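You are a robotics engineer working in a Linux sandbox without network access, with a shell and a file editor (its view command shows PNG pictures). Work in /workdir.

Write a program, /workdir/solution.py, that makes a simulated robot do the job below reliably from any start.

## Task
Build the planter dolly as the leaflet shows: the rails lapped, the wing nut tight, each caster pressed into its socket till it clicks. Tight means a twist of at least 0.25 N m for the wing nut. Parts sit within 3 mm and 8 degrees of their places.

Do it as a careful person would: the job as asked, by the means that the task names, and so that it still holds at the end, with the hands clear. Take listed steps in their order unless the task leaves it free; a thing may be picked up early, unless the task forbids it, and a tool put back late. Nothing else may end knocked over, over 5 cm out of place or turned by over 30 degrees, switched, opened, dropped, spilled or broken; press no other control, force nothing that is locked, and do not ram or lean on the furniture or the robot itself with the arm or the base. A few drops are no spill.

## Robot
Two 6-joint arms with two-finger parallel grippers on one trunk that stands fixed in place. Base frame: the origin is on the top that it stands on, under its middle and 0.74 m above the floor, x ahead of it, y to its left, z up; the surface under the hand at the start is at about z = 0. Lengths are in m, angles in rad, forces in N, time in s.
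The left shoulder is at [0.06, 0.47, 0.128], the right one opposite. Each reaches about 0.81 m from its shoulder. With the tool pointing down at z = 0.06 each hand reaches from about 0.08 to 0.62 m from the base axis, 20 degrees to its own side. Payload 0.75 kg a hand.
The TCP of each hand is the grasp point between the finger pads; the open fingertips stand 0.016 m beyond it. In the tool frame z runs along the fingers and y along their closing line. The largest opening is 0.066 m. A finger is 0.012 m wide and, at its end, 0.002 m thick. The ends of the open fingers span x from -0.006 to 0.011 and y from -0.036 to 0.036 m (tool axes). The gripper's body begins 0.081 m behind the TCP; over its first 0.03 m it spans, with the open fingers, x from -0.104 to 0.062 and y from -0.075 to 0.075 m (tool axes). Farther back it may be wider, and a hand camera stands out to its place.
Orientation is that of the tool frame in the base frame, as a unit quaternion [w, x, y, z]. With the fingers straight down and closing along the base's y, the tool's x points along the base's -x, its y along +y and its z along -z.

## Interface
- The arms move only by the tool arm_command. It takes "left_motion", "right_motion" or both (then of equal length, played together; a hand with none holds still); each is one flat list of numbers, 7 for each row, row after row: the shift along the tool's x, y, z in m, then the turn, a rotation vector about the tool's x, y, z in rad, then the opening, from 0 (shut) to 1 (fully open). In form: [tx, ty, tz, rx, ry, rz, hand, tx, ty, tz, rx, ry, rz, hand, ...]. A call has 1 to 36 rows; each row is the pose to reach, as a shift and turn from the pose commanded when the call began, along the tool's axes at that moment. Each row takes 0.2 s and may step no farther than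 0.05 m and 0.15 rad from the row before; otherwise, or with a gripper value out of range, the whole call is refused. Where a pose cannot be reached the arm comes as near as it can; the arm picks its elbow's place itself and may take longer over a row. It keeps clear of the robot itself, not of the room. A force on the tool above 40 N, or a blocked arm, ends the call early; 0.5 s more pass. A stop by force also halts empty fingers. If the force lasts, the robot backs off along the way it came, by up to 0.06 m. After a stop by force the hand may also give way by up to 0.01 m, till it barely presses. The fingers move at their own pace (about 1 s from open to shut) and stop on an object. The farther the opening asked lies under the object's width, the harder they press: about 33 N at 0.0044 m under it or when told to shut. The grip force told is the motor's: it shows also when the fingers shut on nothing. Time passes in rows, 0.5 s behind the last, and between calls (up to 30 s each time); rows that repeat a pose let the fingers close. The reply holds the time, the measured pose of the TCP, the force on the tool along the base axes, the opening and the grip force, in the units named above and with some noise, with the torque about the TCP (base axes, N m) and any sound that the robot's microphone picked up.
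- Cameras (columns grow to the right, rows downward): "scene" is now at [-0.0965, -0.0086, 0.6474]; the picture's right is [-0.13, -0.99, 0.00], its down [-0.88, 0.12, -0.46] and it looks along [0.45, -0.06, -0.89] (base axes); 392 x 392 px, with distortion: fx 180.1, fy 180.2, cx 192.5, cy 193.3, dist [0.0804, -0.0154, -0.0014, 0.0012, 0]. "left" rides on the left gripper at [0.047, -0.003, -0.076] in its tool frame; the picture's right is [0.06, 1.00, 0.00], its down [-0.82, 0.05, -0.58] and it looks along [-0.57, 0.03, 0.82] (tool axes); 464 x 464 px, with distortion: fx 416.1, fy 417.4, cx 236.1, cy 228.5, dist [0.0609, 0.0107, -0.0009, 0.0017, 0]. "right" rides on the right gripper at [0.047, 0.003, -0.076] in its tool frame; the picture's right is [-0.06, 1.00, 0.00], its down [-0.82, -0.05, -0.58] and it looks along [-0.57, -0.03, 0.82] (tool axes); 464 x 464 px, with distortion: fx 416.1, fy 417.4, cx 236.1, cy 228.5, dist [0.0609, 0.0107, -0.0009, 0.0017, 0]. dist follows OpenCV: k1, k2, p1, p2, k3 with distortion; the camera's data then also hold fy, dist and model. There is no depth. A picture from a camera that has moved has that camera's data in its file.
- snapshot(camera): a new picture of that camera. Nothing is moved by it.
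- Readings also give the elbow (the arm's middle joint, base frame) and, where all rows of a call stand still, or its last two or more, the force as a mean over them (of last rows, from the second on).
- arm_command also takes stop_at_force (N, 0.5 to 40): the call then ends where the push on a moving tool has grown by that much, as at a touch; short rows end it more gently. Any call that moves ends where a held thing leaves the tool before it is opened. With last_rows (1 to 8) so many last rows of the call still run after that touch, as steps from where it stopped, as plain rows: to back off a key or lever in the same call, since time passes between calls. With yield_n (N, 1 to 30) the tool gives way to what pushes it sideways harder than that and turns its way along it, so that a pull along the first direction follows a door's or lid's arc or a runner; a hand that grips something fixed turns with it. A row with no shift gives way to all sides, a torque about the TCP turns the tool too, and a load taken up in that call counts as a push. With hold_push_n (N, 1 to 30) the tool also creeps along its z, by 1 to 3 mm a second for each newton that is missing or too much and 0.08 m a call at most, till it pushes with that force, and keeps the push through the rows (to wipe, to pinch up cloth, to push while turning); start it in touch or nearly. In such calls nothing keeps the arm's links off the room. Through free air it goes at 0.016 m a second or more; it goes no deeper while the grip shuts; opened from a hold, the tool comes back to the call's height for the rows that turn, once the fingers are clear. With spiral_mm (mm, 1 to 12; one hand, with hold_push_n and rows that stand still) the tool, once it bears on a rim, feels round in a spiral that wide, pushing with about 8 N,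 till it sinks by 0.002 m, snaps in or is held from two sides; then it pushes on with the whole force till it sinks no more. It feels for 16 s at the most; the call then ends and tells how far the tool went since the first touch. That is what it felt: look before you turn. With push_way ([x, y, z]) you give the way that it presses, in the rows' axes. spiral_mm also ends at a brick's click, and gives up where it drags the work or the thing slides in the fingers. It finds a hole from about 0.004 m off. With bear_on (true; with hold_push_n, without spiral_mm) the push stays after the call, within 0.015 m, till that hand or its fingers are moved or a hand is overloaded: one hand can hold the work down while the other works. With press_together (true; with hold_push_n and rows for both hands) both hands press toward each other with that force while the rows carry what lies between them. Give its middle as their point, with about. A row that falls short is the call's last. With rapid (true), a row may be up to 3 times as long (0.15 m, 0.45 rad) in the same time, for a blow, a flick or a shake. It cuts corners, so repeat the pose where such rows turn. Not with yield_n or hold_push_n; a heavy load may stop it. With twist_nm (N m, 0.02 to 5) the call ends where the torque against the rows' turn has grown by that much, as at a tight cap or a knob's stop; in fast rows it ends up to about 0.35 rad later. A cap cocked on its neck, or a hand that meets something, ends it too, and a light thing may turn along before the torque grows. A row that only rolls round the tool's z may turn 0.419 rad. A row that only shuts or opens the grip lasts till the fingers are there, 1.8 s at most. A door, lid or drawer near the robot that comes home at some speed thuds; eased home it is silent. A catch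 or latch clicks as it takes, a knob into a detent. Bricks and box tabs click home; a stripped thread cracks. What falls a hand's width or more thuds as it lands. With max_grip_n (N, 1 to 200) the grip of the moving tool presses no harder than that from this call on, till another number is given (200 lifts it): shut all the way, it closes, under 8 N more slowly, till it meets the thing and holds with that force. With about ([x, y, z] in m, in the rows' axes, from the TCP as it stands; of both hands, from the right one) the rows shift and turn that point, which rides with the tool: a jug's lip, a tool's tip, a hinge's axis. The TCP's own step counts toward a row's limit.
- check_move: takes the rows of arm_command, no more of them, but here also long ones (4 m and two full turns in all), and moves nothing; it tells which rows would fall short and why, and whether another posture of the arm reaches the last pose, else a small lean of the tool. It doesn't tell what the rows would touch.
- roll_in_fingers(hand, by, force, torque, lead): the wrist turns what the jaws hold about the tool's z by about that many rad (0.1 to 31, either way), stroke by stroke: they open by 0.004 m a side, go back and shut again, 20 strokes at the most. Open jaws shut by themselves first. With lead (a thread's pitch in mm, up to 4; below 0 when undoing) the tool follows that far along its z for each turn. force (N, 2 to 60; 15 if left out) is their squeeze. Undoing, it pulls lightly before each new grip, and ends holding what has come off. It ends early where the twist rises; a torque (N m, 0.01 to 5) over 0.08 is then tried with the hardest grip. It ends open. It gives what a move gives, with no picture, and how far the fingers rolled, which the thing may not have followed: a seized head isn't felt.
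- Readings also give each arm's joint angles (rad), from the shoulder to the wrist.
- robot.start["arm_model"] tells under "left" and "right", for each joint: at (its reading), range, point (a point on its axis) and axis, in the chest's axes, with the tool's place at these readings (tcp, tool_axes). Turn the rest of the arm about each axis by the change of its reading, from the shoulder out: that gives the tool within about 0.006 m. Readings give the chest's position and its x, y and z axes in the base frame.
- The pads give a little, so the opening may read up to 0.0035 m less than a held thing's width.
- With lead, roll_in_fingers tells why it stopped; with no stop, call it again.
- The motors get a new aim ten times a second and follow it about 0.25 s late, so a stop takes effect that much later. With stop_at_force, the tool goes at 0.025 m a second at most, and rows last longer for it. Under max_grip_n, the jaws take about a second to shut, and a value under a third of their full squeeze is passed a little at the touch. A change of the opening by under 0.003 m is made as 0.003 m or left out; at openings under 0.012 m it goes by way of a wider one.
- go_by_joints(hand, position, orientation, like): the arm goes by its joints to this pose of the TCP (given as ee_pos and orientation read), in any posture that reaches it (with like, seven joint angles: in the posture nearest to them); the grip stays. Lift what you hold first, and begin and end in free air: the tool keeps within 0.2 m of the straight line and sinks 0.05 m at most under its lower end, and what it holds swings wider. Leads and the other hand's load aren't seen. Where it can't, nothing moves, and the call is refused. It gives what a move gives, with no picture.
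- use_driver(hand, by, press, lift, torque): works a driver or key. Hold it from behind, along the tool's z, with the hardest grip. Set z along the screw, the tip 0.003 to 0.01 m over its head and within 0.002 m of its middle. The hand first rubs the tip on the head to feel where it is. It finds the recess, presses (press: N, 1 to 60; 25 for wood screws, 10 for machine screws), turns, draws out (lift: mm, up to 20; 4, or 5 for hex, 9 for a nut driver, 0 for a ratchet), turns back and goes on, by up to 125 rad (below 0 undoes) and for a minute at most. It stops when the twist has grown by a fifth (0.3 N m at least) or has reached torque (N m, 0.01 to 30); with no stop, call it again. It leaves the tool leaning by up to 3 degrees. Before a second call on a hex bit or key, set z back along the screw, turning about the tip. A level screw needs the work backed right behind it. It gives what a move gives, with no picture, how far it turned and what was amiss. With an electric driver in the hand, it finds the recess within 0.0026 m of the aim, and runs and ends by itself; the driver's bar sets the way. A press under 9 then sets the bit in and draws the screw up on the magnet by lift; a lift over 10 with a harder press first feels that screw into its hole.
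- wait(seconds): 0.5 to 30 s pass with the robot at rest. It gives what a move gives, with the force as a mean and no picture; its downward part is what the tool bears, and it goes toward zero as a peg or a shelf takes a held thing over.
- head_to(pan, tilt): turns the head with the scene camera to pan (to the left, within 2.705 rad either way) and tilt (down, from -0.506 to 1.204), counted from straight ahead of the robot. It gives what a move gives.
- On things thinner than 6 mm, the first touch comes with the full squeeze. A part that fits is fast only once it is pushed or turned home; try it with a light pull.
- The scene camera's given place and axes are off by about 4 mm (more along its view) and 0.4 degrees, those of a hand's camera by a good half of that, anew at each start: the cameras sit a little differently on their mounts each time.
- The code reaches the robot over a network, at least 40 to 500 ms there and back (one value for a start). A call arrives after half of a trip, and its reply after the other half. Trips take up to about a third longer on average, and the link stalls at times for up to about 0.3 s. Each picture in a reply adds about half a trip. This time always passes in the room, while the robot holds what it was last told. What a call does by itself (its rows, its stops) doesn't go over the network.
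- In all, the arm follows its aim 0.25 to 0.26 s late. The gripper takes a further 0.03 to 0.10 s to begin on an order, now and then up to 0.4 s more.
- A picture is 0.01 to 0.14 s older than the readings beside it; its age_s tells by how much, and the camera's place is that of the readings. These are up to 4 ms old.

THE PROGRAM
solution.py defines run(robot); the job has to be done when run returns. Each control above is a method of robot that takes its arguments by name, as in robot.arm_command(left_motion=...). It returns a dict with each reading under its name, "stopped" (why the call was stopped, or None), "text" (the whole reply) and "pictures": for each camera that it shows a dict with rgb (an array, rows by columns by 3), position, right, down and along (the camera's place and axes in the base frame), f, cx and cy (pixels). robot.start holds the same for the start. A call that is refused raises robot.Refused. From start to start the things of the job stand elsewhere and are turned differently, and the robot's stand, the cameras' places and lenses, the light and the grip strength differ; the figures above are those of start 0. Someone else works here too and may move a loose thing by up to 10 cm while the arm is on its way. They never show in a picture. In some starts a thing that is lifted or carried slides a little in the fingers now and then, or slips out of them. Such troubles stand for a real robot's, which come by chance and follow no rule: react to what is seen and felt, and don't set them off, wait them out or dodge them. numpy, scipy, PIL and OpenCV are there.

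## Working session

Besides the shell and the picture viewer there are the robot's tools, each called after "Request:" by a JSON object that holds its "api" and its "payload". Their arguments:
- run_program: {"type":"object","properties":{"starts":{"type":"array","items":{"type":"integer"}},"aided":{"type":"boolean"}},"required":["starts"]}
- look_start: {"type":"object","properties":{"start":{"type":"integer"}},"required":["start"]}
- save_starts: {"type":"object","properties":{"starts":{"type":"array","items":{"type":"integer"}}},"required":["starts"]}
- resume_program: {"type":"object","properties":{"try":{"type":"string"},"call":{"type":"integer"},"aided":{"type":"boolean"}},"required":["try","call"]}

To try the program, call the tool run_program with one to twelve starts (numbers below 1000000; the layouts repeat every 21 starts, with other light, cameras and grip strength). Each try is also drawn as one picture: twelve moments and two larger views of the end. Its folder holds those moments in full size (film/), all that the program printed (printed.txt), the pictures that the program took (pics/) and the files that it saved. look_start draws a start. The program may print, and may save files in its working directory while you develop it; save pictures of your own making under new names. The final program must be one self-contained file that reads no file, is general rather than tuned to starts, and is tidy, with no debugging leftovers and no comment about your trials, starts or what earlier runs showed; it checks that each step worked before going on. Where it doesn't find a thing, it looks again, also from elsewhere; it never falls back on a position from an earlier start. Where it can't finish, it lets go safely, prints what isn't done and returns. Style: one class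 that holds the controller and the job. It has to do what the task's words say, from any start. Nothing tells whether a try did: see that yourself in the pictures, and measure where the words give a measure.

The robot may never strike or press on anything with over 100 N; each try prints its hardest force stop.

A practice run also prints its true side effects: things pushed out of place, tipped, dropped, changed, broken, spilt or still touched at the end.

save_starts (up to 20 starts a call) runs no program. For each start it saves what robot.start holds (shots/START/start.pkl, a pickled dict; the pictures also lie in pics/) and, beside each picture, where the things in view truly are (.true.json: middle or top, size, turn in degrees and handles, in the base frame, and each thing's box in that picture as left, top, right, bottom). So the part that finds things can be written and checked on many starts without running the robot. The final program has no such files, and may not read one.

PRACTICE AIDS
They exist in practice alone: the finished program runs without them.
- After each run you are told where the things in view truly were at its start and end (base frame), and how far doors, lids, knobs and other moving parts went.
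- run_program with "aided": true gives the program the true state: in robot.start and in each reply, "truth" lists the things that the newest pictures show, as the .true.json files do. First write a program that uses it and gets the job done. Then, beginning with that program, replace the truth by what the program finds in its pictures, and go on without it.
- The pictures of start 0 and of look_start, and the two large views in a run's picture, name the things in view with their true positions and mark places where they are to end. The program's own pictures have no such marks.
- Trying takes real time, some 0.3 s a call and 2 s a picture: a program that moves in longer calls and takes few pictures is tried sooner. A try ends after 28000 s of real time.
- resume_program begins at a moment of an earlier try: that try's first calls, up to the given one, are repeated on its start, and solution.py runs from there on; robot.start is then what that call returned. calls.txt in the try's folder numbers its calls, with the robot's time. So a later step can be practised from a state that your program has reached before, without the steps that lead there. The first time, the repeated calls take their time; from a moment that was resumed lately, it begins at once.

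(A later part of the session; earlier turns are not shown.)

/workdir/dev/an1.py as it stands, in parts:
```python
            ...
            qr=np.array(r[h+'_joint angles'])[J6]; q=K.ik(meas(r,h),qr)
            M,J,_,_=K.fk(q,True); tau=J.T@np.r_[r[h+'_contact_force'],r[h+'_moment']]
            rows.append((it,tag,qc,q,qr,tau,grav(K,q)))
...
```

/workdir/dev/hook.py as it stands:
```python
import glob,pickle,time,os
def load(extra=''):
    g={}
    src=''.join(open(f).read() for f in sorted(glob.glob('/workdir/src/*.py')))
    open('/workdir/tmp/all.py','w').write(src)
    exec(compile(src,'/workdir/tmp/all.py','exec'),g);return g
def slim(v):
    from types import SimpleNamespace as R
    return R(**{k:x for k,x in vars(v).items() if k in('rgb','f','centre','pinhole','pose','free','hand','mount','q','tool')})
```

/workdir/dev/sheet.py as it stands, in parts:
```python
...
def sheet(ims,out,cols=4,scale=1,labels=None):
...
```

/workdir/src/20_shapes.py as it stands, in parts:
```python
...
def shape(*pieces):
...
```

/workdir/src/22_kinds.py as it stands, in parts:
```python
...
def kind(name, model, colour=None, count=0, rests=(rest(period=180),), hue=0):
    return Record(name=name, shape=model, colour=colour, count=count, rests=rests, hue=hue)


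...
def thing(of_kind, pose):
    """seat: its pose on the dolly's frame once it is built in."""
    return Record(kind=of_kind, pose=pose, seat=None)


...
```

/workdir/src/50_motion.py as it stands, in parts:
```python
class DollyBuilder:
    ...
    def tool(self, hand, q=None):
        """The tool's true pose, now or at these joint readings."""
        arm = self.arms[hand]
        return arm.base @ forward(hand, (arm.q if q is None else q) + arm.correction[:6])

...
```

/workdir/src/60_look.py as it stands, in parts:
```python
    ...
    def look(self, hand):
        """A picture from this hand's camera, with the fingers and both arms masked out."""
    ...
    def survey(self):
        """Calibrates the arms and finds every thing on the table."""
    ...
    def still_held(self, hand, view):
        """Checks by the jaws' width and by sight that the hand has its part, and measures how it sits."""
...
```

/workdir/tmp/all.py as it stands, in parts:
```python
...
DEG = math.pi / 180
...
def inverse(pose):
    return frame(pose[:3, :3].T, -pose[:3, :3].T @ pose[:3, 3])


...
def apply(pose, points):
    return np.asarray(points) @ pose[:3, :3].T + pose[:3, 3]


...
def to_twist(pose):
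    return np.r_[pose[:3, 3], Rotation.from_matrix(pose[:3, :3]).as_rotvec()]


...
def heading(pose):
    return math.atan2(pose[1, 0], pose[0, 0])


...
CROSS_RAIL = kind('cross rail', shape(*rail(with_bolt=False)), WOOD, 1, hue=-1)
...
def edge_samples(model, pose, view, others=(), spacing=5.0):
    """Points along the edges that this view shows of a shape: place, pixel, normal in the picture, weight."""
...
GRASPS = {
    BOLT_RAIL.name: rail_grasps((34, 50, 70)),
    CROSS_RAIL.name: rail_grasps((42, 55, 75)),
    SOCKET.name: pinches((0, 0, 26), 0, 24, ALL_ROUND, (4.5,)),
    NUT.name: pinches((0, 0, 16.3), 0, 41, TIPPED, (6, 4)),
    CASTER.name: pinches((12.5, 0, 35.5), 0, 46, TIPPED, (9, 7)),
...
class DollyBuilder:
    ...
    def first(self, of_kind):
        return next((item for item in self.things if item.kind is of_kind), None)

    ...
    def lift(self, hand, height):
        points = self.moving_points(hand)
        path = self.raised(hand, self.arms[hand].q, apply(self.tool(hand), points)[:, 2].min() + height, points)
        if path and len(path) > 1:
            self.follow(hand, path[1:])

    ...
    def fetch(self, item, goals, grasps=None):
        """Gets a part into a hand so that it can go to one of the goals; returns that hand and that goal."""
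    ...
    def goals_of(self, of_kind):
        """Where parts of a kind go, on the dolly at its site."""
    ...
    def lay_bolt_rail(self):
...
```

```bash
cd /workdir; cat src/60_look.py src/70_plan.py src/80_hands.py src/90_job.py; cat dev/b11.py dev/b12.py dev/truth.py
```

```text
    # ------------------------------------------------------------ looking

    def look(self, hand):
        """A picture from this hand's camera, with the fingers and both arms masked out."""
        arm = self.arms[hand]
        view = undistorted(self.robot.snapshot(camera=hand)['pictures'][hand])
        view.hand, view.mount = hand, arm.mount
        view.q = nearby_joints(hand, arm.q, view.pose @ inverse(arm.mount))
        view.pose = camera_pose(view, arm.correction)
        view.tool = self.tool(hand, view.q)
        into = inverse(view.pose)
        fingers = silhouette(view, [finger_solid(side, arm.width) for side in (-1, 1)], into @ view.tool)
        covered = cv2.dilate(fingers, disc(4 if arm.correction.any() else 12))
        for other, state in self.arms.items():
            shoulder, _, elbow, wrist = arm_chain(other, state.q)[1][:4]
            links = [*np.linspace(shoulder, elbow, 8), *np.linspace(elbow, wrist, 8)[:3 if other == hand else 8]]
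            for point in links:
                if apply(into, point)[2] > 0.08:
                    covered |= silhouette(view, [BALL], into @ frame(place=point))
            if other != hand and apply(into, self.tool(other)[:3, 3])[2] > 0.05:
                parts = GRIPPER_BODY + [finger_solid(side, state.width) for side in (-1, 1)]
                covered |= silhouette(view, parts, into @ self.tool(other))
        view.free &= covered == 0
        classify(view)
        return view

    def viewpoints(self, hand, target, distances, leans, aim=(0, -0.08, 1)):
        """Joint angles from which the hand's camera looks at the target, at these slants and from all round."""
        arm = self.arms[hand]
        mount = arm.mount @ from_twist(arm.correction[6:12])
        sight = mount[:3, :3] @ unit(np.array(aim, float))
        found = []
        for distance, lean, yaw in itertools.product(distances, leans, np.arange(24) * 15 * DEG):
            turn = rz(yaw) @ ry(math.atan2(-sight[0], sight[2]) - lean) @ TOOL_DOWN
            q = self.joints(hand, frame(turn, target - turn @ (sight * distance + mount[:3, 3])), 0.08)
            if q is not None:
                found.append(q)
        return found

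    def free_poses(self, hand, candidates, margin=20 * MM):
        """Those of these joint angles at which the gripper has plenty of room."""
        wide, points = widened(self.terrain(), margin), self.moving_points(hand)
        return (q for q in candidates if headroom(wide, apply(self.tool(hand, q), points)) > margin)

    def scan(self, slant=0):
        """Pictures of the whole table, with the wrists turned a different way for each."""
        views = []
        for hand in HANDS:
            spots = [(0.5, 0.52), (0.4, 0.66), (0.3, 0.54), (0.19, 0.62), (0.14, 0.3), (0.3, 0.32), (0.48, 0.33),
                     (0.48, 0.09), (0.3, 0.1), (0.15, 0.1), (0.32, -0.06)]
            for k, (x, y) in enumerate(spots):
                wish = np.array([0.4, -0.4, 0])[(k + slant) % 3], np.array([0, 1.5, 2.6, -1.5])[(k + slant) % 4]
                options = self.viewpoints(hand, np.array([x, y * SIDE[hand], 0]), (0.4, 0.35), (0, 12 * DEG, 24 * DEG))
                options.sort(key=lambda q: 2 * abs(q[3] - wish[0]) + abs(q[5] - wish[1] * SIDE[hand]))
                q = next(self.free_poses(hand, options), None)
                if q is not None:
                    self.travel(hand, q)
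                    views.append(self.look(hand))
        return views

    def calibrate(self, views):
        """Finds each arm's joint offsets and camera mount, and puts the views where they truly were."""
        corrections = {hand: arm.correction for hand, arm in self.arms.items()}
        for reach, likeness, scales in ((0.09, 0.6, (30, 20, 12, 8, 5, 3, 2)), (0.006, 0.6, (2, 1.5, 1.5))):
            for view in views:
                view.specks = find_specks(view)
            matches = matching_specks(views, reach, likeness)
            if not matches:
                return False
            corrections, misses = adjusted(views, matches, corrections, np.array(scales) * MM)
            for view in views:
                view.pose = camera_pose(view, corrections[view.hand])
        for hand, arm in self.arms.items():
            arm.correction, arm.base = corrections[hand], base_error(hand, corrections[hand])
        return (misses < 2 * MM).sum() > 300

    def survey(self):
        """Calibrates the arms and finds every thing on the table."""
        views = []
        for slant in range(3):
            views += self.scan(slant)
            if not self.calibrate(views):
                continue
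            self.area, found = table_area(views), []
            for of_kind in KINDS:
                found += discover(of_kind, of_kind.count, views, found + self.robot_parts, self.area)
            if all(sum(item.kind is k for item in found) == k.count for k in KINDS):
                self.things = found
                return
        raise RuntimeError('not every part could be found')

    def visible_share(self, hand, q, points, besides):
        """How many of these points the hand's camera would see at these joint angles."""
        arm, tool = self.arms[hand], self.tool(hand, q)
        camera = tool @ arm.mount
        places = apply(inverse(camera), points)
        seen = (np.abs(places[:, :2]) < 0.48 * places[:, 2:]).all(1)
        blockers = [([finger_solid(side, arm.width - 3 * MM) for side in (-1, 1)], tool)]
        blockers += [(item.kind.shape.solids, tool @ arm.grip if item is arm.held else item.pose)
                     for item in self.things if item is not besides]
        for solids, pose in blockers:
            seen &= ~hidden(solids, apply(inverse(pose), camera[:3, 3]), apply(inverse(pose), points))
        return seen.mean()

    def sighted(self, item, view, spread=(0.004, 0.004, 0.0015, 0.008, 0.008, 0.06), centre=None):
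        """Checks in a close view that a thing is where it is believed to be, and refines its pose."""
        others = neighbours(item, self.things, 0.15)
        axes = frame(place=middle_of(item) if centre is None else centre)
        found = fit(item.kind.shape, item.pose, [view], axes, spread, others, (16, 12, 8, 6, 4, 3, 3))
        moved = thing(item.kind, found.pose)
        share = colour_match(moved, [view], [unexplained(view, others)])[0]
        self.note('sighted', item, view, found, share)
        if found.score < 0.28 or found.seen < 15 or share < 0.45:
            return False
        self.put(item, found.pose)
        return True

    def put(self, item, pose):
        """Sets where a thing is; what is built onto the frame moves with it."""
        item.pose = pose
        for other in self.things if item.kind is FRAME else ():
            if other.seat is not None:
                other.pose = pose @ other.seat

    def still_held(self, hand, view):
        """Checks by the jaws' width and by sight that the hand has its part, and measures how it sits."""
        arm = self.arms[hand]
        if abs(arm.width - arm.grasp.width) > 6 * MM:
            return False
        axes = view.tool @ frame(place=arm.grasp.spot)
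        spread = (0.004, 0.001, 0.004, 0.02, 0.12, 0.02)
        found = fit(arm.held.kind.shape, view.tool @ arm.grip, [view], axes, spread, (), (20, 14, 10, 7, 5, 4, 3, 3))
        self.note('held', arm.held, view, found, to_twist(inverse(axes) @ found.pose @ inverse(view.tool @ arm.grip) @ axes))
        if found.score > 0.25:
            arm.grip = inverse(view.tool) @ found.pose
        arm.held.pose = view.tool @ arm.grip
        return True

    def note(self, *a):
        pass

    # ------------------------------------------------------------ planning

    def rooms(self, without=()):
        """Height maps widened by ever smaller margins, each with what it costs to need no more than that."""
        heights = self.terrain(without)
        return [(widened(heights, margin * MM), cost) for margin, cost in ((12, 0), (7, 0.6), (3.5, 2.5))]

    def stance(self, hand, pose, grasp, rooms, backing):
        """Cost and joint angles for taking up this tool pose with open jaws, coming from backing; None if it cannot."""
        if pose[2, 2] > -0.55:
            return None
        q, before = (self.joints(hand, shifted(pose, share * backing), 0.02) for share in (0, 1))
        if q is None or before is None or np.abs(q - before).max() > 1:
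            return None
        points = apply(pose, gripper_points(min(grasp.width + 2 * JAW_GAP, 66 * MM)))
        for heights, cost in rooms:
            if all(headroom(heights, points + share * backing) > 1.4 * MM for share in (0, 0.3, 0.6, 1)):
                return cost + max(strain(q), strain(before)) + 4 * (1 + pose[2, 2]), q
        return None

    def stances(self, poses, grasps, rooms, picking, hands=HANDS):
        """The ways to hold a part in one of these poses, cheapest first."""
        found = []
        for (k, grasp), pose in itertools.product(enumerate(grasps), poses):
            tool = pose @ grasp.pose
            for hand in hands if tool[2, 2] < -0.55 and abs(tool[2, 1]) < 0.45 else ():
                way = self.stance(hand, tool, grasp, rooms, -tool[:3, 2] * BACK_OFF if picking else UP * HOVER)
                if way:
                    found.append(Record(hand=hand, grasp=grasp, pose=pose, cost=way[0] + grasp.cost / 2, q=way[1]))
        return sorted(found, key=lambda way: way.cost)

    @staticmethod
    def paired(picks, places):
        """The cheapest pick and place that use the same hand and grasp; None if there are none."""
        pairs = [(pick, place) for pick in picks for place in places
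                 if pick.hand == place.hand and pick.grasp is place.grasp]
        return min(pairs, key=lambda p: p[0].cost + p[1].cost + 0.15 * np.abs(p[0].q - p[1].q).max(), default=None)

    def free_spots(self, item, towards):
        """Places on the table where a part may be put down for a while, best first."""
        taken = self.terrain([item]) > 0
        if self.site is not None:
            taken |= height_map([thing(BOLT_RAIL, self.site), thing(CROSS_RAIL, self.site @ LAPPED)]) > 0
        room = cv2.distanceTransform(np.uint8(~taken), cv2.DIST_L2, 5) * MAP_CELL
        spots = np.mgrid[0.1:0.52:0.03, self.area[0, 1] + 0.1:self.area[1, 1] - 0.1:0.03].reshape(2, -1).T
        spare = room[cell_of(spots)] - min(item.kind.shape.radius, 0.05)
        reach = np.min([np.linalg.norm(spots - SHOULDER[hand][:2], axis=1) for hand in HANDS], axis=0)
        cost = (np.linalg.norm(spots - middle_of(item)[:2], axis=1) + np.linalg.norm(spots - towards[:2], axis=1)
                + 12 * np.maximum(0.06 - spare, 0) + 3 * np.maximum(np.abs(reach - 0.4) - 0.1, 0))
        return [spots[k] for k in np.argsort(cost) if spare[k] > 0.02], widened(np.uint8(taken), 0.018)

    def layovers(self, item, towards):
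        """Groups of resting poses for a part, one group for each free spot."""
        spots, taken = self.free_spots(item, towards)
        for spot in spots:
            poses = []
            for way in item.kind.rests[:2]:
                middle = apply(way.pose, item.kind.shape.middle) * [1, 1, 0]
                poses += [turn @ shifted(way.pose, -middle) for turn in spun(frame(place=(*spot, 0)), 12)]
            yield [pose for pose in poses if not taken[cell_of(apply(pose, item.kind.shape.skin))].any()]

    def plan(self, item, goals, grasps=None, aside=False):
        """A pick and a place that bring a part to one of the goals, else to where it can better be taken from.

        Returns the pick, the place, and whether that place is a goal.
        """
        rooms, usual = self.rooms([item]), GRASPS[item.kind.name]
        picks = self.stances(same_looking(item), usual if grasps is None else usual + grasps, rooms, True)
        places = self.stances(goals, grasps or usual, rooms, False)
        direct = None if aside else self.paired(picks, places)
        if not picks or not (places or aside):
            raise RuntimeError(f'there is no room to {"place" if picks else "take"} the {item.kind.name}')
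        best = (direct[0].cost + direct[1].cost, *direct, True) if direct else (math.inf,)
        first, second = ({(way.hand, id(way.grasp)): way for way in ways[::-1]} for ways in (picks, places))
        fallback, finds = None, 0
        least = picks[0].cost + min((way.cost for way in places), default=0) + LAYOVER_COST
        for poses in itertools.islice(self.layovers(item, goals[0][:3, 3]), 60):
            if best[0] < least + 3 or finds > 5 or (fallback and not places):
                break
            for pose in poses:
                ways = (way for pick in first.values()
                        for way in self.stances([pose], [pick.grasp], rooms, False, [pick.hand]))
                there = self.paired(first.values(), list(ways))
                if there is None:
                    continue
                fallback = fallback or there
                again = spun(pose, 12 if abs(pose[2, 2]) > 0.9 else 4) if item.kind is SOCKET else [pose]
                onward = self.paired([way for place in second.values() for way in
                                      self.stances(again, [place.grasp], rooms, True, [place.hand])], second.values())
                if onward:
                    cost = sum(way.cost for way in there + onward) + LAYOVER_COST
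                    best = min(best, (cost, *there, False), key=lambda option: option[0])
            finds += best[0] < math.inf
        if best[0] < math.inf:
            return best[1:]
        if fallback is None:
            raise RuntimeError(f'the {item.kind.name} cannot be brought any nearer')
        return *fallback, False

    def sites(self):
        """Poses for the bolt rail at which the whole dolly has room and is in reach, best first."""
        rail = self.first(BOLT_RAIL)
        grid = np.mgrid[0.14:0.44:0.01, -0.36:0.37:0.01, 0:math.pi:5 * DEG].reshape(3, -1).T
        grid = np.r_[[[*rail.pose[:2, 3], heading(rail.pose)]], grid]
        along = np.linspace(-0.135, 0.135, 13)[:, None]
        way = np.c_[np.cos(grid[:, 2]), np.sin(grid[:, 2])][:, None]
        bolt, cross = (grid[:, None, :2] + along * axis for axis in (way, way[..., ::-1] * [-1, 1]))

        def gap(things, points):
            room = cv2.distanceTransform(np.uint8(height_map(things) == 0), cv2.DIST_L2, 5) * MAP_CELL
            return room[cell_of(points)].min(1) - 26 * MM

        both = np.concatenate([bolt, cross], axis=1)
        fixed = gap([item for item in self.things if item.kind.name not in GRASPS] + self.robot_parts, both)
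        reach = np.min([np.linalg.norm(both[:, [0, 6, 12, 13, 25]] - SHOULDER[hand][:2], axis=2) for hand in HANDS], 0)
        cost = 40 * np.maximum(0.035 - fixed, 0) + 25 * np.maximum(reach - 0.52, 0).sum(1) + 0.8
        cost += 2.0 * (gap([self.first(CROSS_RAIL)], bolt) < SITE_MARGIN)
        for item in self.things:
            if item.kind.name in GRASPS:
                spans = [np.maximum(np.linalg.norm(grid[:, :2] - SHOULDER[hand][:2], axis=1),
                                    np.linalg.norm((middle_of(item) - SHOULDER[hand])[:2]) - 0.05) for hand in HANDS]
                cost += np.interp(np.minimum(*spans), [0.56, 0.64], [0, 0.7])
            if item.kind in (SOCKET, NUT, CASTER):
                cost += np.interp(gap([item], both), [SITE_MARGIN, SITE_MARGIN + MM, 0.08], [0.7, 0.25, 0])
        cost[0] -= 0.8
        usable = (fixed > 0.012) & (reach.max(1) < 0.575) & (reach[:, 1] < 0.56) & (reach.min(1) > 0.2)
        usable &= (both[..., 1] > self.area[0, 1] + 0.04).all(1) & (both[..., 1] < self.area[1, 1] - 0.04).all(1)
        return [frame(rz(grid[k, 2]), (*grid[k, :2], 0)) for k in np.argsort(cost) if usable[k]][:400]

    def first(self, of_kind):
        return next((item for item in self.things if item.kind is of_kind), None)

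    # ------------------------------------------------------------ picking and placing

    def reachable(self, hand, pose):
        q = self.joints(hand, pose, -0.03)
        if q is None:
            raise RuntimeError(f'the {hand} arm does not reach that far')
        return q

    def pick(self, item, way):
        """Takes a part the planned way, having seen that it is still there."""
        hand, grasp, arm = way.hand, way.grasp, self.arms[way.hand]
        label = inverse(item.pose) @ way.pose

        def aim(back):
            return item.pose @ label @ grasp.pose @ frame(place=(0, 0, -back))

        arm.opening = opening_for(grasp.width + 2 * JAW_GAP)
        self.travel(hand, self.reachable(hand, aim(BACK_OFF)))
        if not self.sighted(item, self.look(hand)):
            raise RuntimeError(f'the {item.kind.name} is not where it was')
        self.glide(hand, aim(14 * MM))
        self.settle(hand, aim(14 * MM), 1.5 * MM)
        self.glide(hand, aim(3 * MM))
        self.settle(hand, aim(0), 1.0 * MM, 3)
        self.set_opening(hand, 0.0)
        self.note('shut', hand, to_twist(inverse(aim(0)) @ self.tool(hand)))
        if abs(arm.width - grasp.width) > 6 * MM:
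            raise RuntimeError(f'the fingers missed the {item.kind.name}')
        item.pose = item.pose @ label
        arm.held, arm.grasp, arm.grip = item, grasp, inverse(self.tool(hand)) @ item.pose
        arm.grip[1, 3] -= apply(arm.grip @ grasp.pose, grasp.spot)[1]

    def hover(self, hand, goal, lift):
        """The tool pose that holds the part this high over its goal."""
        return shifted(goal @ inverse(self.arms[hand].grip), UP * lift)

    def lower(self, hand, goal, lift, tolerance=0.6 * MM):
        """Lowers the held part in stages till it hangs this high over its goal."""
        self.glide(hand, self.hover(hand, goal, lift + 10 * MM))
        self.settle(hand, self.hover(hand, goal, lift + 7 * MM), 2 * tolerance + 1.5 * MM, 2)
        self.glide(hand, self.hover(hand, goal, lift + 2 * MM))
        self.settle(hand, self.hover(hand, goal, lift), tolerance)

    def let_go(self, hand):
        """Opens the jaws and draws the hand straight up."""
        arm = self.arms[hand]
        if arm.held:
            arm.held.pose = self.tool(hand) @ arm.grip
        self.set_opening(hand, opening_for(arm.width + 2 * JAW_GAP))
        arm.held = None
        self.lift(hand, HOVER)

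    def lift(self, hand, height):
        points = self.moving_points(hand)
        path = self.raised(hand, self.arms[hand].q, apply(self.tool(hand), points)[:, 2].min() + height, points)
        if path and len(path) > 1:
            self.follow(hand, path[1:])

    def put_down(self, hand, goal):
        """Sets the held part down on the table."""
        item = self.arms[hand].held
        self.travel(hand, self.reachable(hand, self.hover(hand, goal, HOVER)))
        if not self.still_held(hand, self.look(hand)):
            raise RuntimeError(f'the {item.kind.name} slipped out of the fingers')
        self.lower(hand, goal, 0, 1.5 * MM)
        self.note('down', hand, to_twist(inverse(goal) @ self.tool(hand) @ self.arms[hand].grip))
        self.let_go(hand)
        item.pose = goal

    def fetch(self, item, goals, grasps=None):
        """Gets a part into a hand so that it can go to one of the goals; returns that hand and that goal."""
        for _ in range(4):
            pick, place, direct = self.plan(item, goals, grasps)
            self.pick(item, pick)
            if direct:
                return place.hand, place.pose
            self.put_down(place.hand, place.pose)
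        raise RuntimeError(f'no good hold on the {item.kind.name} was found')

    def line_up(self, hand, seat, base, lift):
        """Looks at the held part and at its seat on the base, from a pose that shows both; returns the goal."""
        arm, goal = self.arms[hand], base.pose @ seat
        over = self.hover(hand, goal, lift + HOVER)
        mouth = np.array([apply(turn, (11 * MM, 0, 0)) for turn in spun(shifted(goal, UP * (lift + 2 * MM)), 12)])
        ahead, left = unit(np.cross(over[:3, 1], UP)), over[:3, 1]
        options = [self.joints(hand, shifted(over, x * ahead + y * left))
                   for x in np.arange(-3, 4) * 0.02 for y in (0, -0.04, 0.04, -0.07, 0.07)]
        options = self.free_poses(hand, [q for q in options if q is not None], 8 * MM)
        self.travel(hand, min(options, default=self.reachable(hand, over), key=lambda q: 3 * apart(
            self.tool(hand, q), over)[0] - self.visible_share(hand, q, mouth, base)))
        view = self.look(hand)
        if not self.still_held(hand, view):
            raise RuntimeError(f'the {arm.held.kind.name} slipped out of the fingers')
        if not self.sighted(base, view, (0.003, 0.003, 0.001, 0.004, 0.004, 0.01), goal[:3, 3]):
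            raise RuntimeError(f'the {base.kind.name} is not where it was')
        goal = base.pose @ seat
        self.glide(hand, self.hover(hand, goal, lift + 0.03))
        return goal

    # ------------------------------------------------------------ the job

    def loose(self, of_kind):
        """The parts of a kind that are not built in yet, nearest to the dolly first."""
        parts = [item for item in self.things if item.kind is of_kind and item.seat is None]
        return sorted(parts, key=lambda item: np.linalg.norm(middle_of(item) - self.site[:3, 3]))

    def goals_of(self, of_kind):
        """Where parts of a kind go, on the dolly at its site."""
        if of_kind is CROSS_RAIL:
            return spun(self.site @ LAPPED, 2)
        if of_kind is NUT:
            return spun(shifted(self.site, UP * BOLT_TOP), 12)
        height = RAIL_TOP - SOCKET_NECK + (SOCKET_HEIGHT if of_kind is CASTER else 0)
        holes = [turn @ frame(place=(HOLE_SPAN, 0, height)) for turn in spun(self.site, 4)]
        filled = [item.pose[:3, 3] for item in self.things if item.kind is of_kind and item.seat is not None]
        return [pose for hole in holes if all(np.linalg.norm(hole[:3, 3] - place) > 0.05 for place in filled)
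                for pose in spun(hole)]

    def choose_site(self):
        movable = [item for item in self.things if item.kind.name in GRASPS]
        rooms = self.rooms(movable)
        for site in self.sites():
            if (self.stances(spun(site, 2), GRASPS[BOLT_RAIL.name], rooms, False)
                    and self.stances(spun(site @ LAPPED, 2), GRASPS[CROSS_RAIL.name], rooms, False)):
                self.site = site
                return
        raise RuntimeError('there is no room for the dolly')

    def clear_site(self, rails):
        """Moves aside the loose parts that lie where these rails are to go."""
        kept = widened(height_map(rails), SITE_MARGIN - 4 * MM)
        for item in self.things:
            if (item.kind.name in GRASPS and all(item.kind is not rail.kind for rail in rails)
                    and item.kind is not BOLT_RAIL and kept[cell_of(apply(item.pose, item.kind.shape.skin))].any()):
                pick, place, _ = self.plan(item, self.goals_of(item.kind), NUT_TURNING if item.kind is NUT else None, True)
                self.pick(item, pick)
                self.put_down(place.hand, place.pose)

    def lay_bolt_rail(self):
        rail = self.first(BOLT_RAIL)
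        self.choose_site()
        self.clear_site([thing(BOLT_RAIL, self.site)])
        if apart(rail.pose, self.site)[0] > 2 * MM or abs(wrap(heading(rail.pose) - heading(self.site), math.pi)) > DEG:
            self.put_down(*self.fetch(rail, spun(self.site, 2)))
        self.site = rail.pose
        self.clear_site([thing(CROSS_RAIL, self.site @ LAPPED)])

from b8 import *
KN={k.name:k for k in KINDS}
def world(s):
    st=pickle.load(open(f'shots/{s}/start.pkl','rb'));b=DollyBuilder(Record(start=st));b.things=[];b.area=np.array([[-.04,-.58],[.76,.53]])
    for t in true_things(s):
        k=KN[NAME.get(t['name'],t['name'])];yaw=t['yaw']*DEG+(90*DEG if k is LEAFLET else 0)
        p=frame(rz(yaw))@k.rests[0].pose;p[:2,3]+=np.array(t['centre'][:2])-apply(p,k.shape.middle)[:2];p[2,3]+=max(0,t['foot_top_z'][0]+.001)*(t['foot_top_z'][0]>.01)
        b.things.append(thing(k,p))
    if not b.first(SOCKET_BLOCK): b.things.append(thing(SOCKET_BLOCK,frame(rz(90*DEG),(.28,.125,0))))
    return b
def pic(b):
    H=b.terrain();im=np.dstack([np.uint8(np.clip(H*3000+60*(H>0),0,255))]*3)
    im[...,0]|=np.uint8(height_map([thing(BOLT_RAIL,b.site),thing(CROSS_RAIL,b.site@LAPPED)])>0)*200
    return im[::-1,::-1][60:440,100:800]
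if __name__=='__main__':
    ims=[]
    for s in range(20):
        b=world(s);t=time.time();S=b.sites();print(s,len(S),round(time.time()-t,1),end='; ');b.site=S[0];ims.append(pic(b))
    sheet(ims,'tmp/a.png',4,0.55,labels=list(range(20)))
from b11 import *
def fake(b):
    L=b.log=[]
    def pick(item,way): b.arms[way.hand].held=item;item.pose=way.pose;L.append('%s%s(%.0f)'%(item.kind.name[:3],way.hand[0].upper(),way.cost))
    def put(hand,goal): b.arms[hand].held.pose=goal;b.arms[hand].held=None;L.append('v ')
    b.pick=pick;b.put_down=put
def job(b):
    b.lay_bolt_rail();b.log.append('| ')
    for k,n in ((CROSS_RAIL,1),(NUT,1),(SOCKET,4),(CASTER,4)):
        for i in range(n):
            it=b.loose(k)[0];h,g=b.fetch(it,b.goals_of(k),NUT_TURNING if k is NUT else None);it.pose=g;it.seat=g;b.arms[h].held=None;b.log.append('. ')
            if k is CASTER and not b.stances([g],CASTER_PRESSING,b.rooms([it]),True): b.log.append('NOPRESS ')
if __name__=='__main__':
    ims=[]
    for s in map(int,sys.argv[1:]):
        b=world(s);fake(b);t=time.time()
        try: job(b)
        except RuntimeError as e: b.log.append('FAIL '+str(e))
        print(s,round(time.time()-t),''.join(b.log),flush=True)
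import json,glob,numpy as np
def true_things(s):
    out={}
    for f in glob.glob(f'/workdir/shots/{s%21}/pics/*.true.json'):
        for t in json.load(open(f))['things']: out[(t['name'],tuple(t['centre']))]=t
    return list(out.values())
```

View /workdir/start0/pics/000_scene.png

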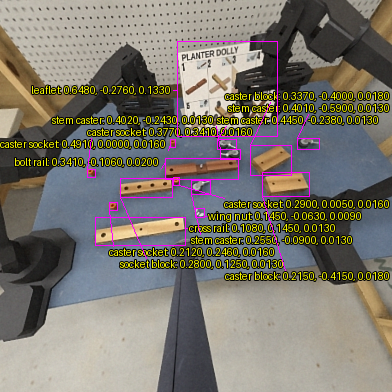

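```bash
cd /workdir; ls tmp | head -80; ls runs; ls runs/010_start1 runs/010_start1/pics | head -50; cat dev/b8.py dev/sheet.py; head -c 1500 runs/010_start1/calls.txt; python3 - <<E
import json
t=json.load(open('shots/0/pics/000_scene.true.json'))
print(t.keys())
for x in t['things']: print(x)
E
```

```text
CAL0.pkl
a.png
all.py
b.png
bolt.png
c.png
cal0.pkl
cal13.pkl
cal7.pkl
caster.png
cross.png
nut.png
o1
o2
socket.png
world0.pkl
world1.pkl
world10.pkl
world14.pkl
world19.pkl
world2.pkl
world6.pkl
world8.pkl
002_start1
003_start0
004_start0
005_start0
005_start1
005_start2
005_start3
006_start1
007_start0
008_start0
008_start13
008_start7
009_start0
009_start10
010_start1
010_start14
010_start19
010_start2
010_start6
010_start8
runs/010_start1:
calls.txt
film
film.png
log.pkl
pics
printed.txt
solution.py

runs/010_start1/pics:
000_left.json
000_left.png
000_right.json
000_right.png
000_scene.json
000_scene.png
003_left.json
003_left.png
006_left.json
006_left.png
008_left.json
008_left.png
011_left.json
011_left.png
013_left.json
013_left.png
016_left.json
016_left.png
018_left.json
018_left.png
021_left.json
021_left.png
023_left.json
023_left.png
026_left.json
026_left.png
030_right.json
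030_right.png
033_right.json
033_right.png
035_right.json
035_right.png
038_right.json
038_right.png
040_right.json
040_right.png
043_right.json
043_right.png
045_right.json
045_right.png
import sys,pickle,glob,time;sys.path.insert(0,'/workdir/dev');import hook;G=hook.load();globals().update(G);from sheet import sheet
from truth import true_things
np.set_printoptions(precision=2,suppress=True,linewidth=200)
def revive(v):
    r=undistorted(dict(rgb=v.rgb,f=v.f,cx=v.centre[0],cy=v.centre[1],position=v.pose[:3,3],right=v.pose[:3,0],down=v.pose[:3,1],along=v.pose[:3,2]))
    v.gx,v.gy=r.gx,r.gy;classify(v);return v
NAME={'caster socket':'socket','stem caster':'caster'}
def report(things,s):
    out=[]
    for t in true_things(s):
        n=NAME.get(t['name'],t['name']);c=[i for i in things if i.kind.name==n]
        if not c: out.append(n+' MISSING');continue
        i=min(c,key=lambda i:np.linalg.norm(middle_of(i)-t['centre']));e=(middle_of(i)-t['centre'])*1000
        out.append('%s %s%.1f/%.2f'%(n[:6],'' if np.linalg.norm(e)<3 else '!!'+str(e.round()),np.linalg.norm(e),i.score))
    print(s,' | '.join(sorted(out)))
if __name__=='__main__':
  G['DEBUG']=len(sys.argv)==2
  for d in sys.argv[1:]:
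    tr,views,cor=pickle.load(open(d+'/log.pkl','rb'));s=int(d.split('start')[1]);views=[revive(v) for v in views]
    things=[thing(MAST,np.eye(4))]+[thing(ARM_BASE,frame(place=SHOULDER[h]*[1,1,0])) for h in HANDS];ts=[];A=table_area(views)
    for k in KINDS:
        t=time.time();things+=discover(k,k.count,views,things,A);ts.append(time.time()-t)
    report(things,s);print(np.array(ts),A[:,1])
    pickle.dump([(i.kind.name,i.pose) for i in things],open(f'tmp/world{s}.pkl','wb'))
import pickle,sys,numpy as np,cv2
def sheet(ims,out,cols=4,scale=1,labels=None):
    ims=[cv2.resize(np.ascontiguousarray(i),None,fx=scale,fy=scale,interpolation=cv2.INTER_CUBIC if scale>1 else cv2.INTER_AREA) for i in ims]
    h=max(i.shape[0] for i in ims);w=max(i.shape[1] for i in ims);rows=-(-len(ims)//cols)
    W=np.zeros((rows*h,cols*w,3),np.uint8)
    for k,i in enumerate(ims):
        if labels: cv2.putText(i,str(labels[k]),(3,14),0,0.5,(255,255,0),1)
        W[k//cols*h:k//cols*h+i.shape[0],k%cols*w:k%cols*w+i.shape[1]]=i
    cv2.imwrite(out,W[:,:,::-1])
1 2.5 s arm_command
2 4.0 s arm_command
3 4.1 s snapshot
4 6.8 s arm_command
5 6.9 s snapshot
6 9.0 s arm_command
7 9.1 s snapshot
8 14.6 s arm_command
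9 14.7 s snapshot
10 17.4 s arm_command
11 17.5 s snapshot
12 20.3 s arm_command
13 20.3 s snapshot
14 24.3 s arm_command
15 24.4 s snapshot
16 31.7 s arm_command
17 31.8 s snapshot
18 35.5 s arm_command
19 35.6 s snapshot
20 40.6 s arm_command
21 40.6 s snapshot
22 48.0 s arm_command
23 49.8 s arm_command
24 49.9 s snapshot
25 53.1 s arm_command
26 53.1 s snapshot
27 55.3 s arm_command
28 55.3 s snapshot
29 60.5 s arm_command
30 60.5 s snapshot
31 62.9 s arm_command
32 63.0 s snapshot
33 65.7 s arm_command
34 65.8 s snapshot
35 69.5 s arm_command
36 69.5 s snapshot
37 76.3 s arm_command
38 76.3 s snapshot
39 79.8 s arm_command
40 79.8 s snapshot
41 84.6 s arm_command
42 84.7 s snapshot
dict_keys(['time_s', 'things'])
{'name': 'bolt rail', 'centre': [0.341, -0.106, 0.02], 'size': [0.3, 0.045, 0.04], 'yaw': 89.0, 'tilt': 0, 'foot_top_z': [0.0, 0.04], 'box': [165, 158, 238, 179]}
{'name': 'cross rail', 'centre': [0.108, 0.145, 0.013], 'size': [0.3, 0.045, 0.026], 'yaw': -89.0, 'tilt': 0, 'foot_top_z': [0.0, 0.026], 'box': [95, 217, 185, 245]}
{'name': 'caster socket', 'centre': [0.491, 0.0, 0.016], 'size': [0.024, 0.023, 0.031], 'yaw': -178.0, 'tilt': 0, 'foot_top_z': [0.0, 0.031], 'box': [170, 139, 175, 147]}
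{'name': 'caster socket', 'centre': [0.212, 0.246, 0.016], 'size': [0.024, 0.023, 0.031], 'yaw': 173.0, 'tilt': 0, 'foot_top_z': [0.0, 0.031], 'box': [109, 202, 117, 210]}
{'name': 'caster socket', 'centre': [0.377, 0.341, 0.016], 'size': [0.024, 0.023, 0.031], 'yaw': -5.0, 'tilt': 0, 'foot_top_z': [0.0, 0.031], 'box': [87, 169, 95, 177]}
{'name': 'caster socket', 'centre': [0.29, 0.005, 0.016], 'size': [0.024, 0.023, 0.031], 'yaw': -105.0, 'tilt': 0, 'foot_top_z': [0.0, 0.031], 'box': [173, 177, 179, 185]}
{'name': 'wing nut', 'centre': [0.145, -0.063, 0.009], 'size': [0.041, 0.017, 0.023], 'yaw': 42.0, 'tilt': 90, 'foot_top_z': [0.0, 0.017], 'box': [195, 208, 204, 217]}
{'name': 'stem caster', 'centre': [0.445, -0.238, 0.013], 'size': [0.048, 0.027, 0.084], 'yaw': 138.0, 'tilt': 91, 'foot_top_z': [-0.001, 0.028], 'box': [217, 139, 236, 149]}
{'name': 'stem caster', 'centre': [0.255, -0.09, 0.013], 'size': [0.048, 0.027, 0.084], 'yaw': -168.0, 'tilt': 91, 'foot_top_z': [-0.001, 0.028], 'box': [191, 180, 210, 194]}
{'name': 'stem caster', 'centre': [0.402, -0.243, 0.013], 'size': [0.048, 0.027, 0.084], 'yaw': -20.0, 'tilt': 91, 'foot_top_z': [-0.001, 0.028], 'box': [220, 149, 240, 159]}
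{'name': 'stem caster', 'centre': [0.401, -0.59, 0.013], 'size': [0.048, 0.027, 0.084], 'yaw': 159.0, 'tilt': 91, 'foot_top_z': [-0.001, 0.028], 'box': [297, 138, 319, 149]}
{'name': 'socket block', 'centre': [0.28, 0.125, 0.013], 'size': [0.199, 0.044, 0.026], 'yaw': -90.0, 'tilt': 0, 'foot_top_z': [0.0, 0.026], 'box': [120, 178, 172, 197]}
{'name': 'caster block', 'centre': [0.337, -0.4, 0.018], 'size': [0.141, 0.07, 0.036], 'yaw': -67.0, 'tilt': 0, 'foot_top_z': [0.0, 0.036], 'box': [250, 145, 291, 175]}
{'name': 'caster block', 'centre': [0.215, -0.415, 0.018], 'size': [0.141, 0.07, 0.036], 'yaw': -90.0, 'tilt': 0, 'foot_top_z': [0.0, 0.036], 'box': [262, 172, 309, 196]}
{'name': 'leaflet', 'centre': [0.648, -0.276, 0.133], 'size': [0.42, 0.193, 0.265], 'yaw': -85.0, 'tilt': 0, 'foot_top_z': [0.0, 0.265], 'box': [177, 41, 277, 136]}
```

```bash
cd /workdir; cat > dev/devrun.py <<'E'
"""dev harness: checkpoints, overlays, logging"""
import sys,time,pickle,os,io,traceback
sys.path.insert(0,'/workdir/dev')
import hook
G=hook.load();globals().update(G)
np.set_printoptions(precision=2,suppress=True,linewidth=200)
def registry():
    R={}
    for n,v in G.items():
        if isinstance(v,Record) and hasattr(v,'shape'): R['k:'+v.name]=v
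        if isinstance(v,list) and v and isinstance(v[0],Record) and hasattr(v[0],'spot'):
            for i,g in enumerate(v): R[f'{n}:{i}']=g
    for n,l in GRASPS.items():
        for i,g in enumerate(l): R[f'g:{n}:{i}']=g
    return R
REG=registry();IDS={id(v):k for k,v in REG.items() if k.startswith('k:')}
class P(pickle.Pickler):
    def persistent_id(s,o): return IDS.get(id(o))
class U(pickle.Unpickler):
    def persistent_load(s,k): return REG[k]
def dump(o,f): P(open(f,'wb')).dump(o)
def undump(f): return U(open(f,'rb')).load()
class Proxy:
    def __init__(s,robot,n=0): s.r=robot;s.n=n;s.start=robot.start;s.Refused=robot.Refused;s.log=open('replies.txt','w');s.truth=None
    def __getattr__(s,name):
        f=getattr(s.r,name)
        def call(**k):
            s.n+=1
            r=f(**k)
            if r.get('truth'): s.truth=r['truth']
            opt={a:b for a,b in k.items() if 'motion' not in a}
            rows=[len(b)//7 for a,b in k.items() if 'motion' in a]
            if name!='snapshot': s.log.write(f'#{s.n} {name} {rows} {opt}\n{r.get("text")}\n');s.log.flush()
            return r
        return call
def fmt(x):
    if isinstance(x,np.ndarray) and x.shape==(6,): return '[%s mm %s deg]'%((x[:3]*1000).round(1),(x[3:]/DEG).round(1))
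    if isinstance(x,float): return '%.3f'%x
    return str(x)
def overlay(view,pairs,scale=2):
    im=cv2.resize(view.rgb,None,fx=scale,fy=scale,interpolation=cv2.INTER_CUBIC)
    for model,pose,col in pairs:
        for p in edge_samples(model,pose,view,(),6).pixels: cv2.circle(im,tuple(int(round(v)) for v in (p+.5)*scale-.5),1,col,-1)
    return im
class Dev(DollyBuilder):
    def say(s,*a): print(f'#{s.robot.n}',*[fmt(x) for x in a],flush=True)
    def note(s,what,*a):
        if what in('sighted','held'):
            item,view,found,extra=a
            before=item.pose if what=='sighted' else view.tool@s.arms[view.hand].grip
            d=np.r_[apply(found.pose,item.kind.shape.middle)-apply(before,item.kind.shape.middle),to_twist(found.pose@inverse(before))[3:]]
            s.say(what,item.kind.name,'score %.2f seen %.0f'%(found.score,found.seen),extra,*([d] if what=='sighted' else []))
            name=f'v{s.robot.n:03d}_{what}'
            cv2.imwrite(name+'.jpg',overlay(view,[(item.kind.shape,before,(255,0,0)),(item.kind.shape,found.pose,(0,255,0))])[:,:,::-1])
            dump((hook.slim(view),item.kind,before,found.pose,[thing(o.kind,o.pose) for o in s.things if o is not item],s.arms[view.hand].width),name+'.pkl')
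        else: s.say(what,*a)
    def ck(s,label=''):
        dump({k:v for k,v in vars(s).items() if k!='robot'},f'ck{s.robot.n}.pkl');s.say('CK',label,'t=%.0f'%s.reply['time_s'])
    def status(s,hand,label=''):
        r=s.reply;s.say(label,(s.tool(hand)[:3,3]*1000).round(1),'F',np.array(r[hand+'_contact_force']),'M',np.array(r[hand+'_moment']),'w %.1f'%(r[hand+'_width']*1000),r['stopped'] or '')
    def shot(s,hand,name=None):
        v=s.look(hand);cv2.imwrite(name or f'v{s.robot.n:03d}_shot.jpg',cv2.resize(v.rgb,None,fx=2,fy=2,interpolation=cv2.INTER_CUBIC)[:,:,::-1]);return v
def begin(robot,ck=None):
    if ck is None: return Dev(Proxy(robot))
    b=Dev.__new__(Dev);vars(b).update(undump('/workdir/runs/'+ck));b.robot=Proxy(robot,int(ck.split('/ck')[1][:-4]));return b
E
cat > solution.py <<'E'
import sys; sys.path.insert(0,'/workdir/dev')
from devrun import *
def run(robot):
    b=begin(robot)
    b.survey();b.ck('survey')
    b.lay_bolt_rail();b.ck('bolt')
    print('site',b.site[:3,3],heading(b.site)/DEG)
    cross=b.first(CROSS_RAIL)
    hand,goal=b.fetch(cross,b.goals_of(CROSS_RAIL));b.ck('picked')
    print(hand,goal)
    b.lift(hand,0.04);b.status(hand)
    b.still_held(hand,b.look(hand));b.ck('up')
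E
```

```text
(no output)
```

Request:
{"api": "run_program", "payload": {"starts": [0], "aided": true}}

```text
start 0: the program ran to its end; ended at 201 s after 95 calls; force stops 0; side effects: dol upper is still touched; picture: runs/011_start0/film.png
truly, at the start (base frame, m): bolt rail middle [0.341, -0.106, 0.02], turned 89.0 degrees; cross rail middle [0.108, 0.145, 0.013], turned -89.0 degrees; caster socket middle [0.491, 0.0, 0.016], turned -178.0 degrees; caster socket middle [0.212, 0.246, 0.016], turned 173.0 degrees; caster socket middle [0.377, 0.341, 0.016], turned -5.0 degrees; caster socket middle [0.29, 0.005, 0.016], turned -105.0 degrees; wing nut middle [0.145, -0.063, 0.009], turned 42.0 degrees; stem caster middle [0.445, -0.238, 0.013], turned 138.0 degrees; stem caster middle [0.255, -0.09, 0.013], turned -168.0 degrees; stem caster middle [0.402, -0.243, 0.013], turned -20.0 degrees; stem caster middle [0.401, -0.59, 0.013], turned 159.0 degrees; socket block middle [0.28, 0.125, 0.013], turned -90.0 degrees; caster block middle [0.337, -0.4, 0.018], turned -67.0 degrees; caster block middle [0.215, -0.415, 0.018], turned -90.0 degrees; leaflet middle [0.648, -0.276, 0.133], turned -85.0 degrees
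truly, at the end (base frame, m): bolt rail middle [0.226, -0.096, 0.02], turned 110.0 degrees; cross rail middle [0.109, 0.142, 0.043], turned -89.0 degrees; caster socket middle [0.491, 0.0, 0.016], turned -178.0 degrees; caster socket middle [0.212, 0.246, 0.016], turned 173.0 degrees; caster socket middle [0.377, 0.341, 0.016], turned -5.0 degrees; caster socket middle [0.29, 0.005, 0.016], turned -105.0 degrees; wing nut middle [0.145, -0.063, 0.009], turned 42.0 degrees; stem caster middle [0.445, -0.238, 0.013], turned 138.0 degrees; stem caster middle [0.406, 0.155, 0.013], turned 150.0 degrees; stem caster middle [0.402, -0.243, 0.013], turned -20.0 degrees; stem caster middle [0.401, -0.59, 0.013], turned 159.0 degrees; socket block middle [0.28, 0.125, 0.013], turned -90.0 degrees
#47 CK survey t=105
#50 sighted caster score 0.49 seen 238 0.991 [[ 0.8 -0.3  0.4] mm [-0.1 -0.2 -0.6] deg]
#59 shut left [[ 1.3 -0.3  1.9] mm [ 0.1 -0.1 -0.2] deg]
#61 held caster score 0.44 seen 292 [[ 0.2 -0.6 -0.6] mm [-0.2 -0.4 -0.3] deg]
#63 down left [[0.3 2.  0.6] mm [ 0.1  0.2 -0.1] deg]
#68 sighted bolt rail score 0.73 seen 338 0.983 [[-0.3 -0.6 -0.3] mm [0.2 0.  0.1] deg]
#76 shut right [[-0.5 -1.5 -1.2] mm [ 0.  -0.1  0. ] deg]
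#78 held bolt rail score 0.58 seen 265 [[-0.2 -0.5  0.1] mm [ 0.1 -0.1 -0.1] deg]
#81 down right [[ 0.6 -0.9 -0.1] mm [-0.5 -0.4 -0.2] deg]
#83 CK bolt t=187
site [ 0.22 -0.1   0.  ] 110.0
#85 sighted cross rail score 0.81 seen 273 0.998 [[-0.4 -0.8 -0. ] mm [ 0.1 -0.   0. ] deg]
#93 shut right [[ 0.3 -0.8 -0. ] mm [0.3 0.2 0. ] deg]
#93 CK picked t=200
right [[ 0.94 -0.34  0.    0.22]
 [ 0.34  0.94  0.   -0.1 ]
 [ 0.    0.    1.    0.  ]
 [ 0.    0.    0.    1.  ]]
#94  [105.1  87.5  50.6] F [ 0.2  0.6 -6.3] M [ 0.06 -0.08  0.04] w 44.8 
#95 held cross rail score 0.77 seen 120 [[-0.5 -0.4  0.6] mm [-0.1 -0.2 -0.4] deg]
#95 CK up t=201
```

View /workdir/runs/011_start0/film.png

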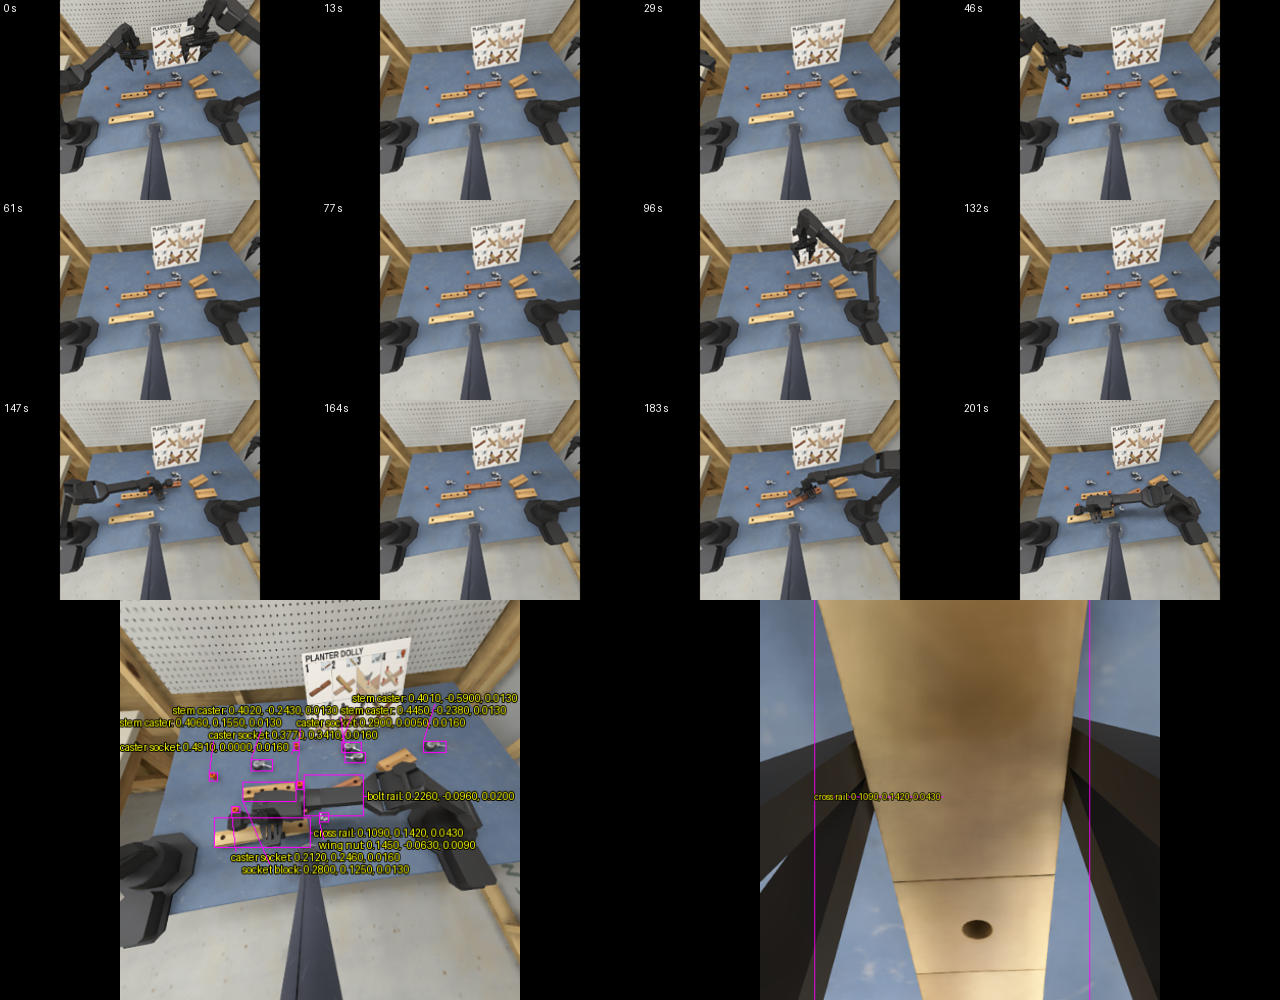

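```bash
cd /workdir; cat > dev/m.py <<'E'
import sys,glob,cv2
from sheet import sheet
# usage: m.py cols scale files...
fs=[f for a in sys.argv[3:] for f in sorted(glob.glob(a))]
sheet([cv2.imread(f)[:,:,::-1] for f in fs],'/workdir/tmp/a.png',int(sys.argv[1]),float(sys.argv[2]),[f.split('/')[-1][:-4] for f in fs])
E
python3 dev/m.py 3 0.55 'runs/011_start0/v*.jpg'; sed -n '/^#55 /,/^#64 /p' runs/011_start0/replies.txt | cut -c1-400 | head -40
```

```text
#55 arm_command [2] {}
time_s: 145.0
left_ee_pos: [0.2487, -0.0818, 0.0339]
left_orientation: [0.125, 0.603, 0.784, -0.08]
left_contact_force: [-1.9, 6.1, 2.7]
left_moment: [0.03, 0.06, 0.02]
left_width: 0.06
left_grip_force: 0.1
left_joint angles: [1.243, 0.703, 0.0, 1.183, -0.007, 0.956, -0.066]
left_elbow: [0.137, 0.243, 0.318]
right_ee_pos: [0.2857, -0.6221, 0.2411]
right_orientation: [0.013, 0.307, 0.952, -0.015]
right_contact_force: [4.0, -2.1, 1.5]
right_moment: [-0.09, 0.0, -0.02]
right_width: 0.066
right_grip_force: 0.1
right_joint angles: [-0.576, -0.307, 0.0, 1.848, -0.023, 1.569, 0.047]
right_elbow: [0.032, -0.4519, 0.4318]
left joints allow a turn about the tool's z of: [2.967, -3.142]
chest position: [0.0, -0.0001, 0.1281]
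chest axes: [[1.0, 0.0, 0.0], [0.0, 1.0, 0.0], [0.0, 0.0, 1.0]]
head pan, tilt: [-0.134, 1.094]
#56 arm_command [3] {}
time_s: 146.2
left_ee_pos: [0.2482, -0.0798, 0.0198]
left_orientation: [0.112, 0.609, 0.782, -0.07]
left_contact_force: [-4.7, 12.4, 1.3]
left_moment: [-0.23, -0.09, -0.01]
left_width: 0.06
left_grip_force: 0.1
left_joint angles: [1.243, 0.735, 0.0, 1.168, -0.007, 0.976, -0.077]
left_elbow: [0.1389, 0.2381, 0.311]
right_ee_pos: [0.2856, -0.6221, 0.2412]
right_orientation: [0.013, 0.307, 0.952, -0.015]
right_contact_force: [4.0, -1.9, 1.6]
right_moment: [-0.06, -0.01, 0.01]
right_width: 0.066
right_grip_force: 0.0
right_joint angles: [-0.576, -0.307, 0.0, 1.848, -0.023, 1.569, 0.047]
right_elbow: [0.0309, -0.451, 0.4321]
```

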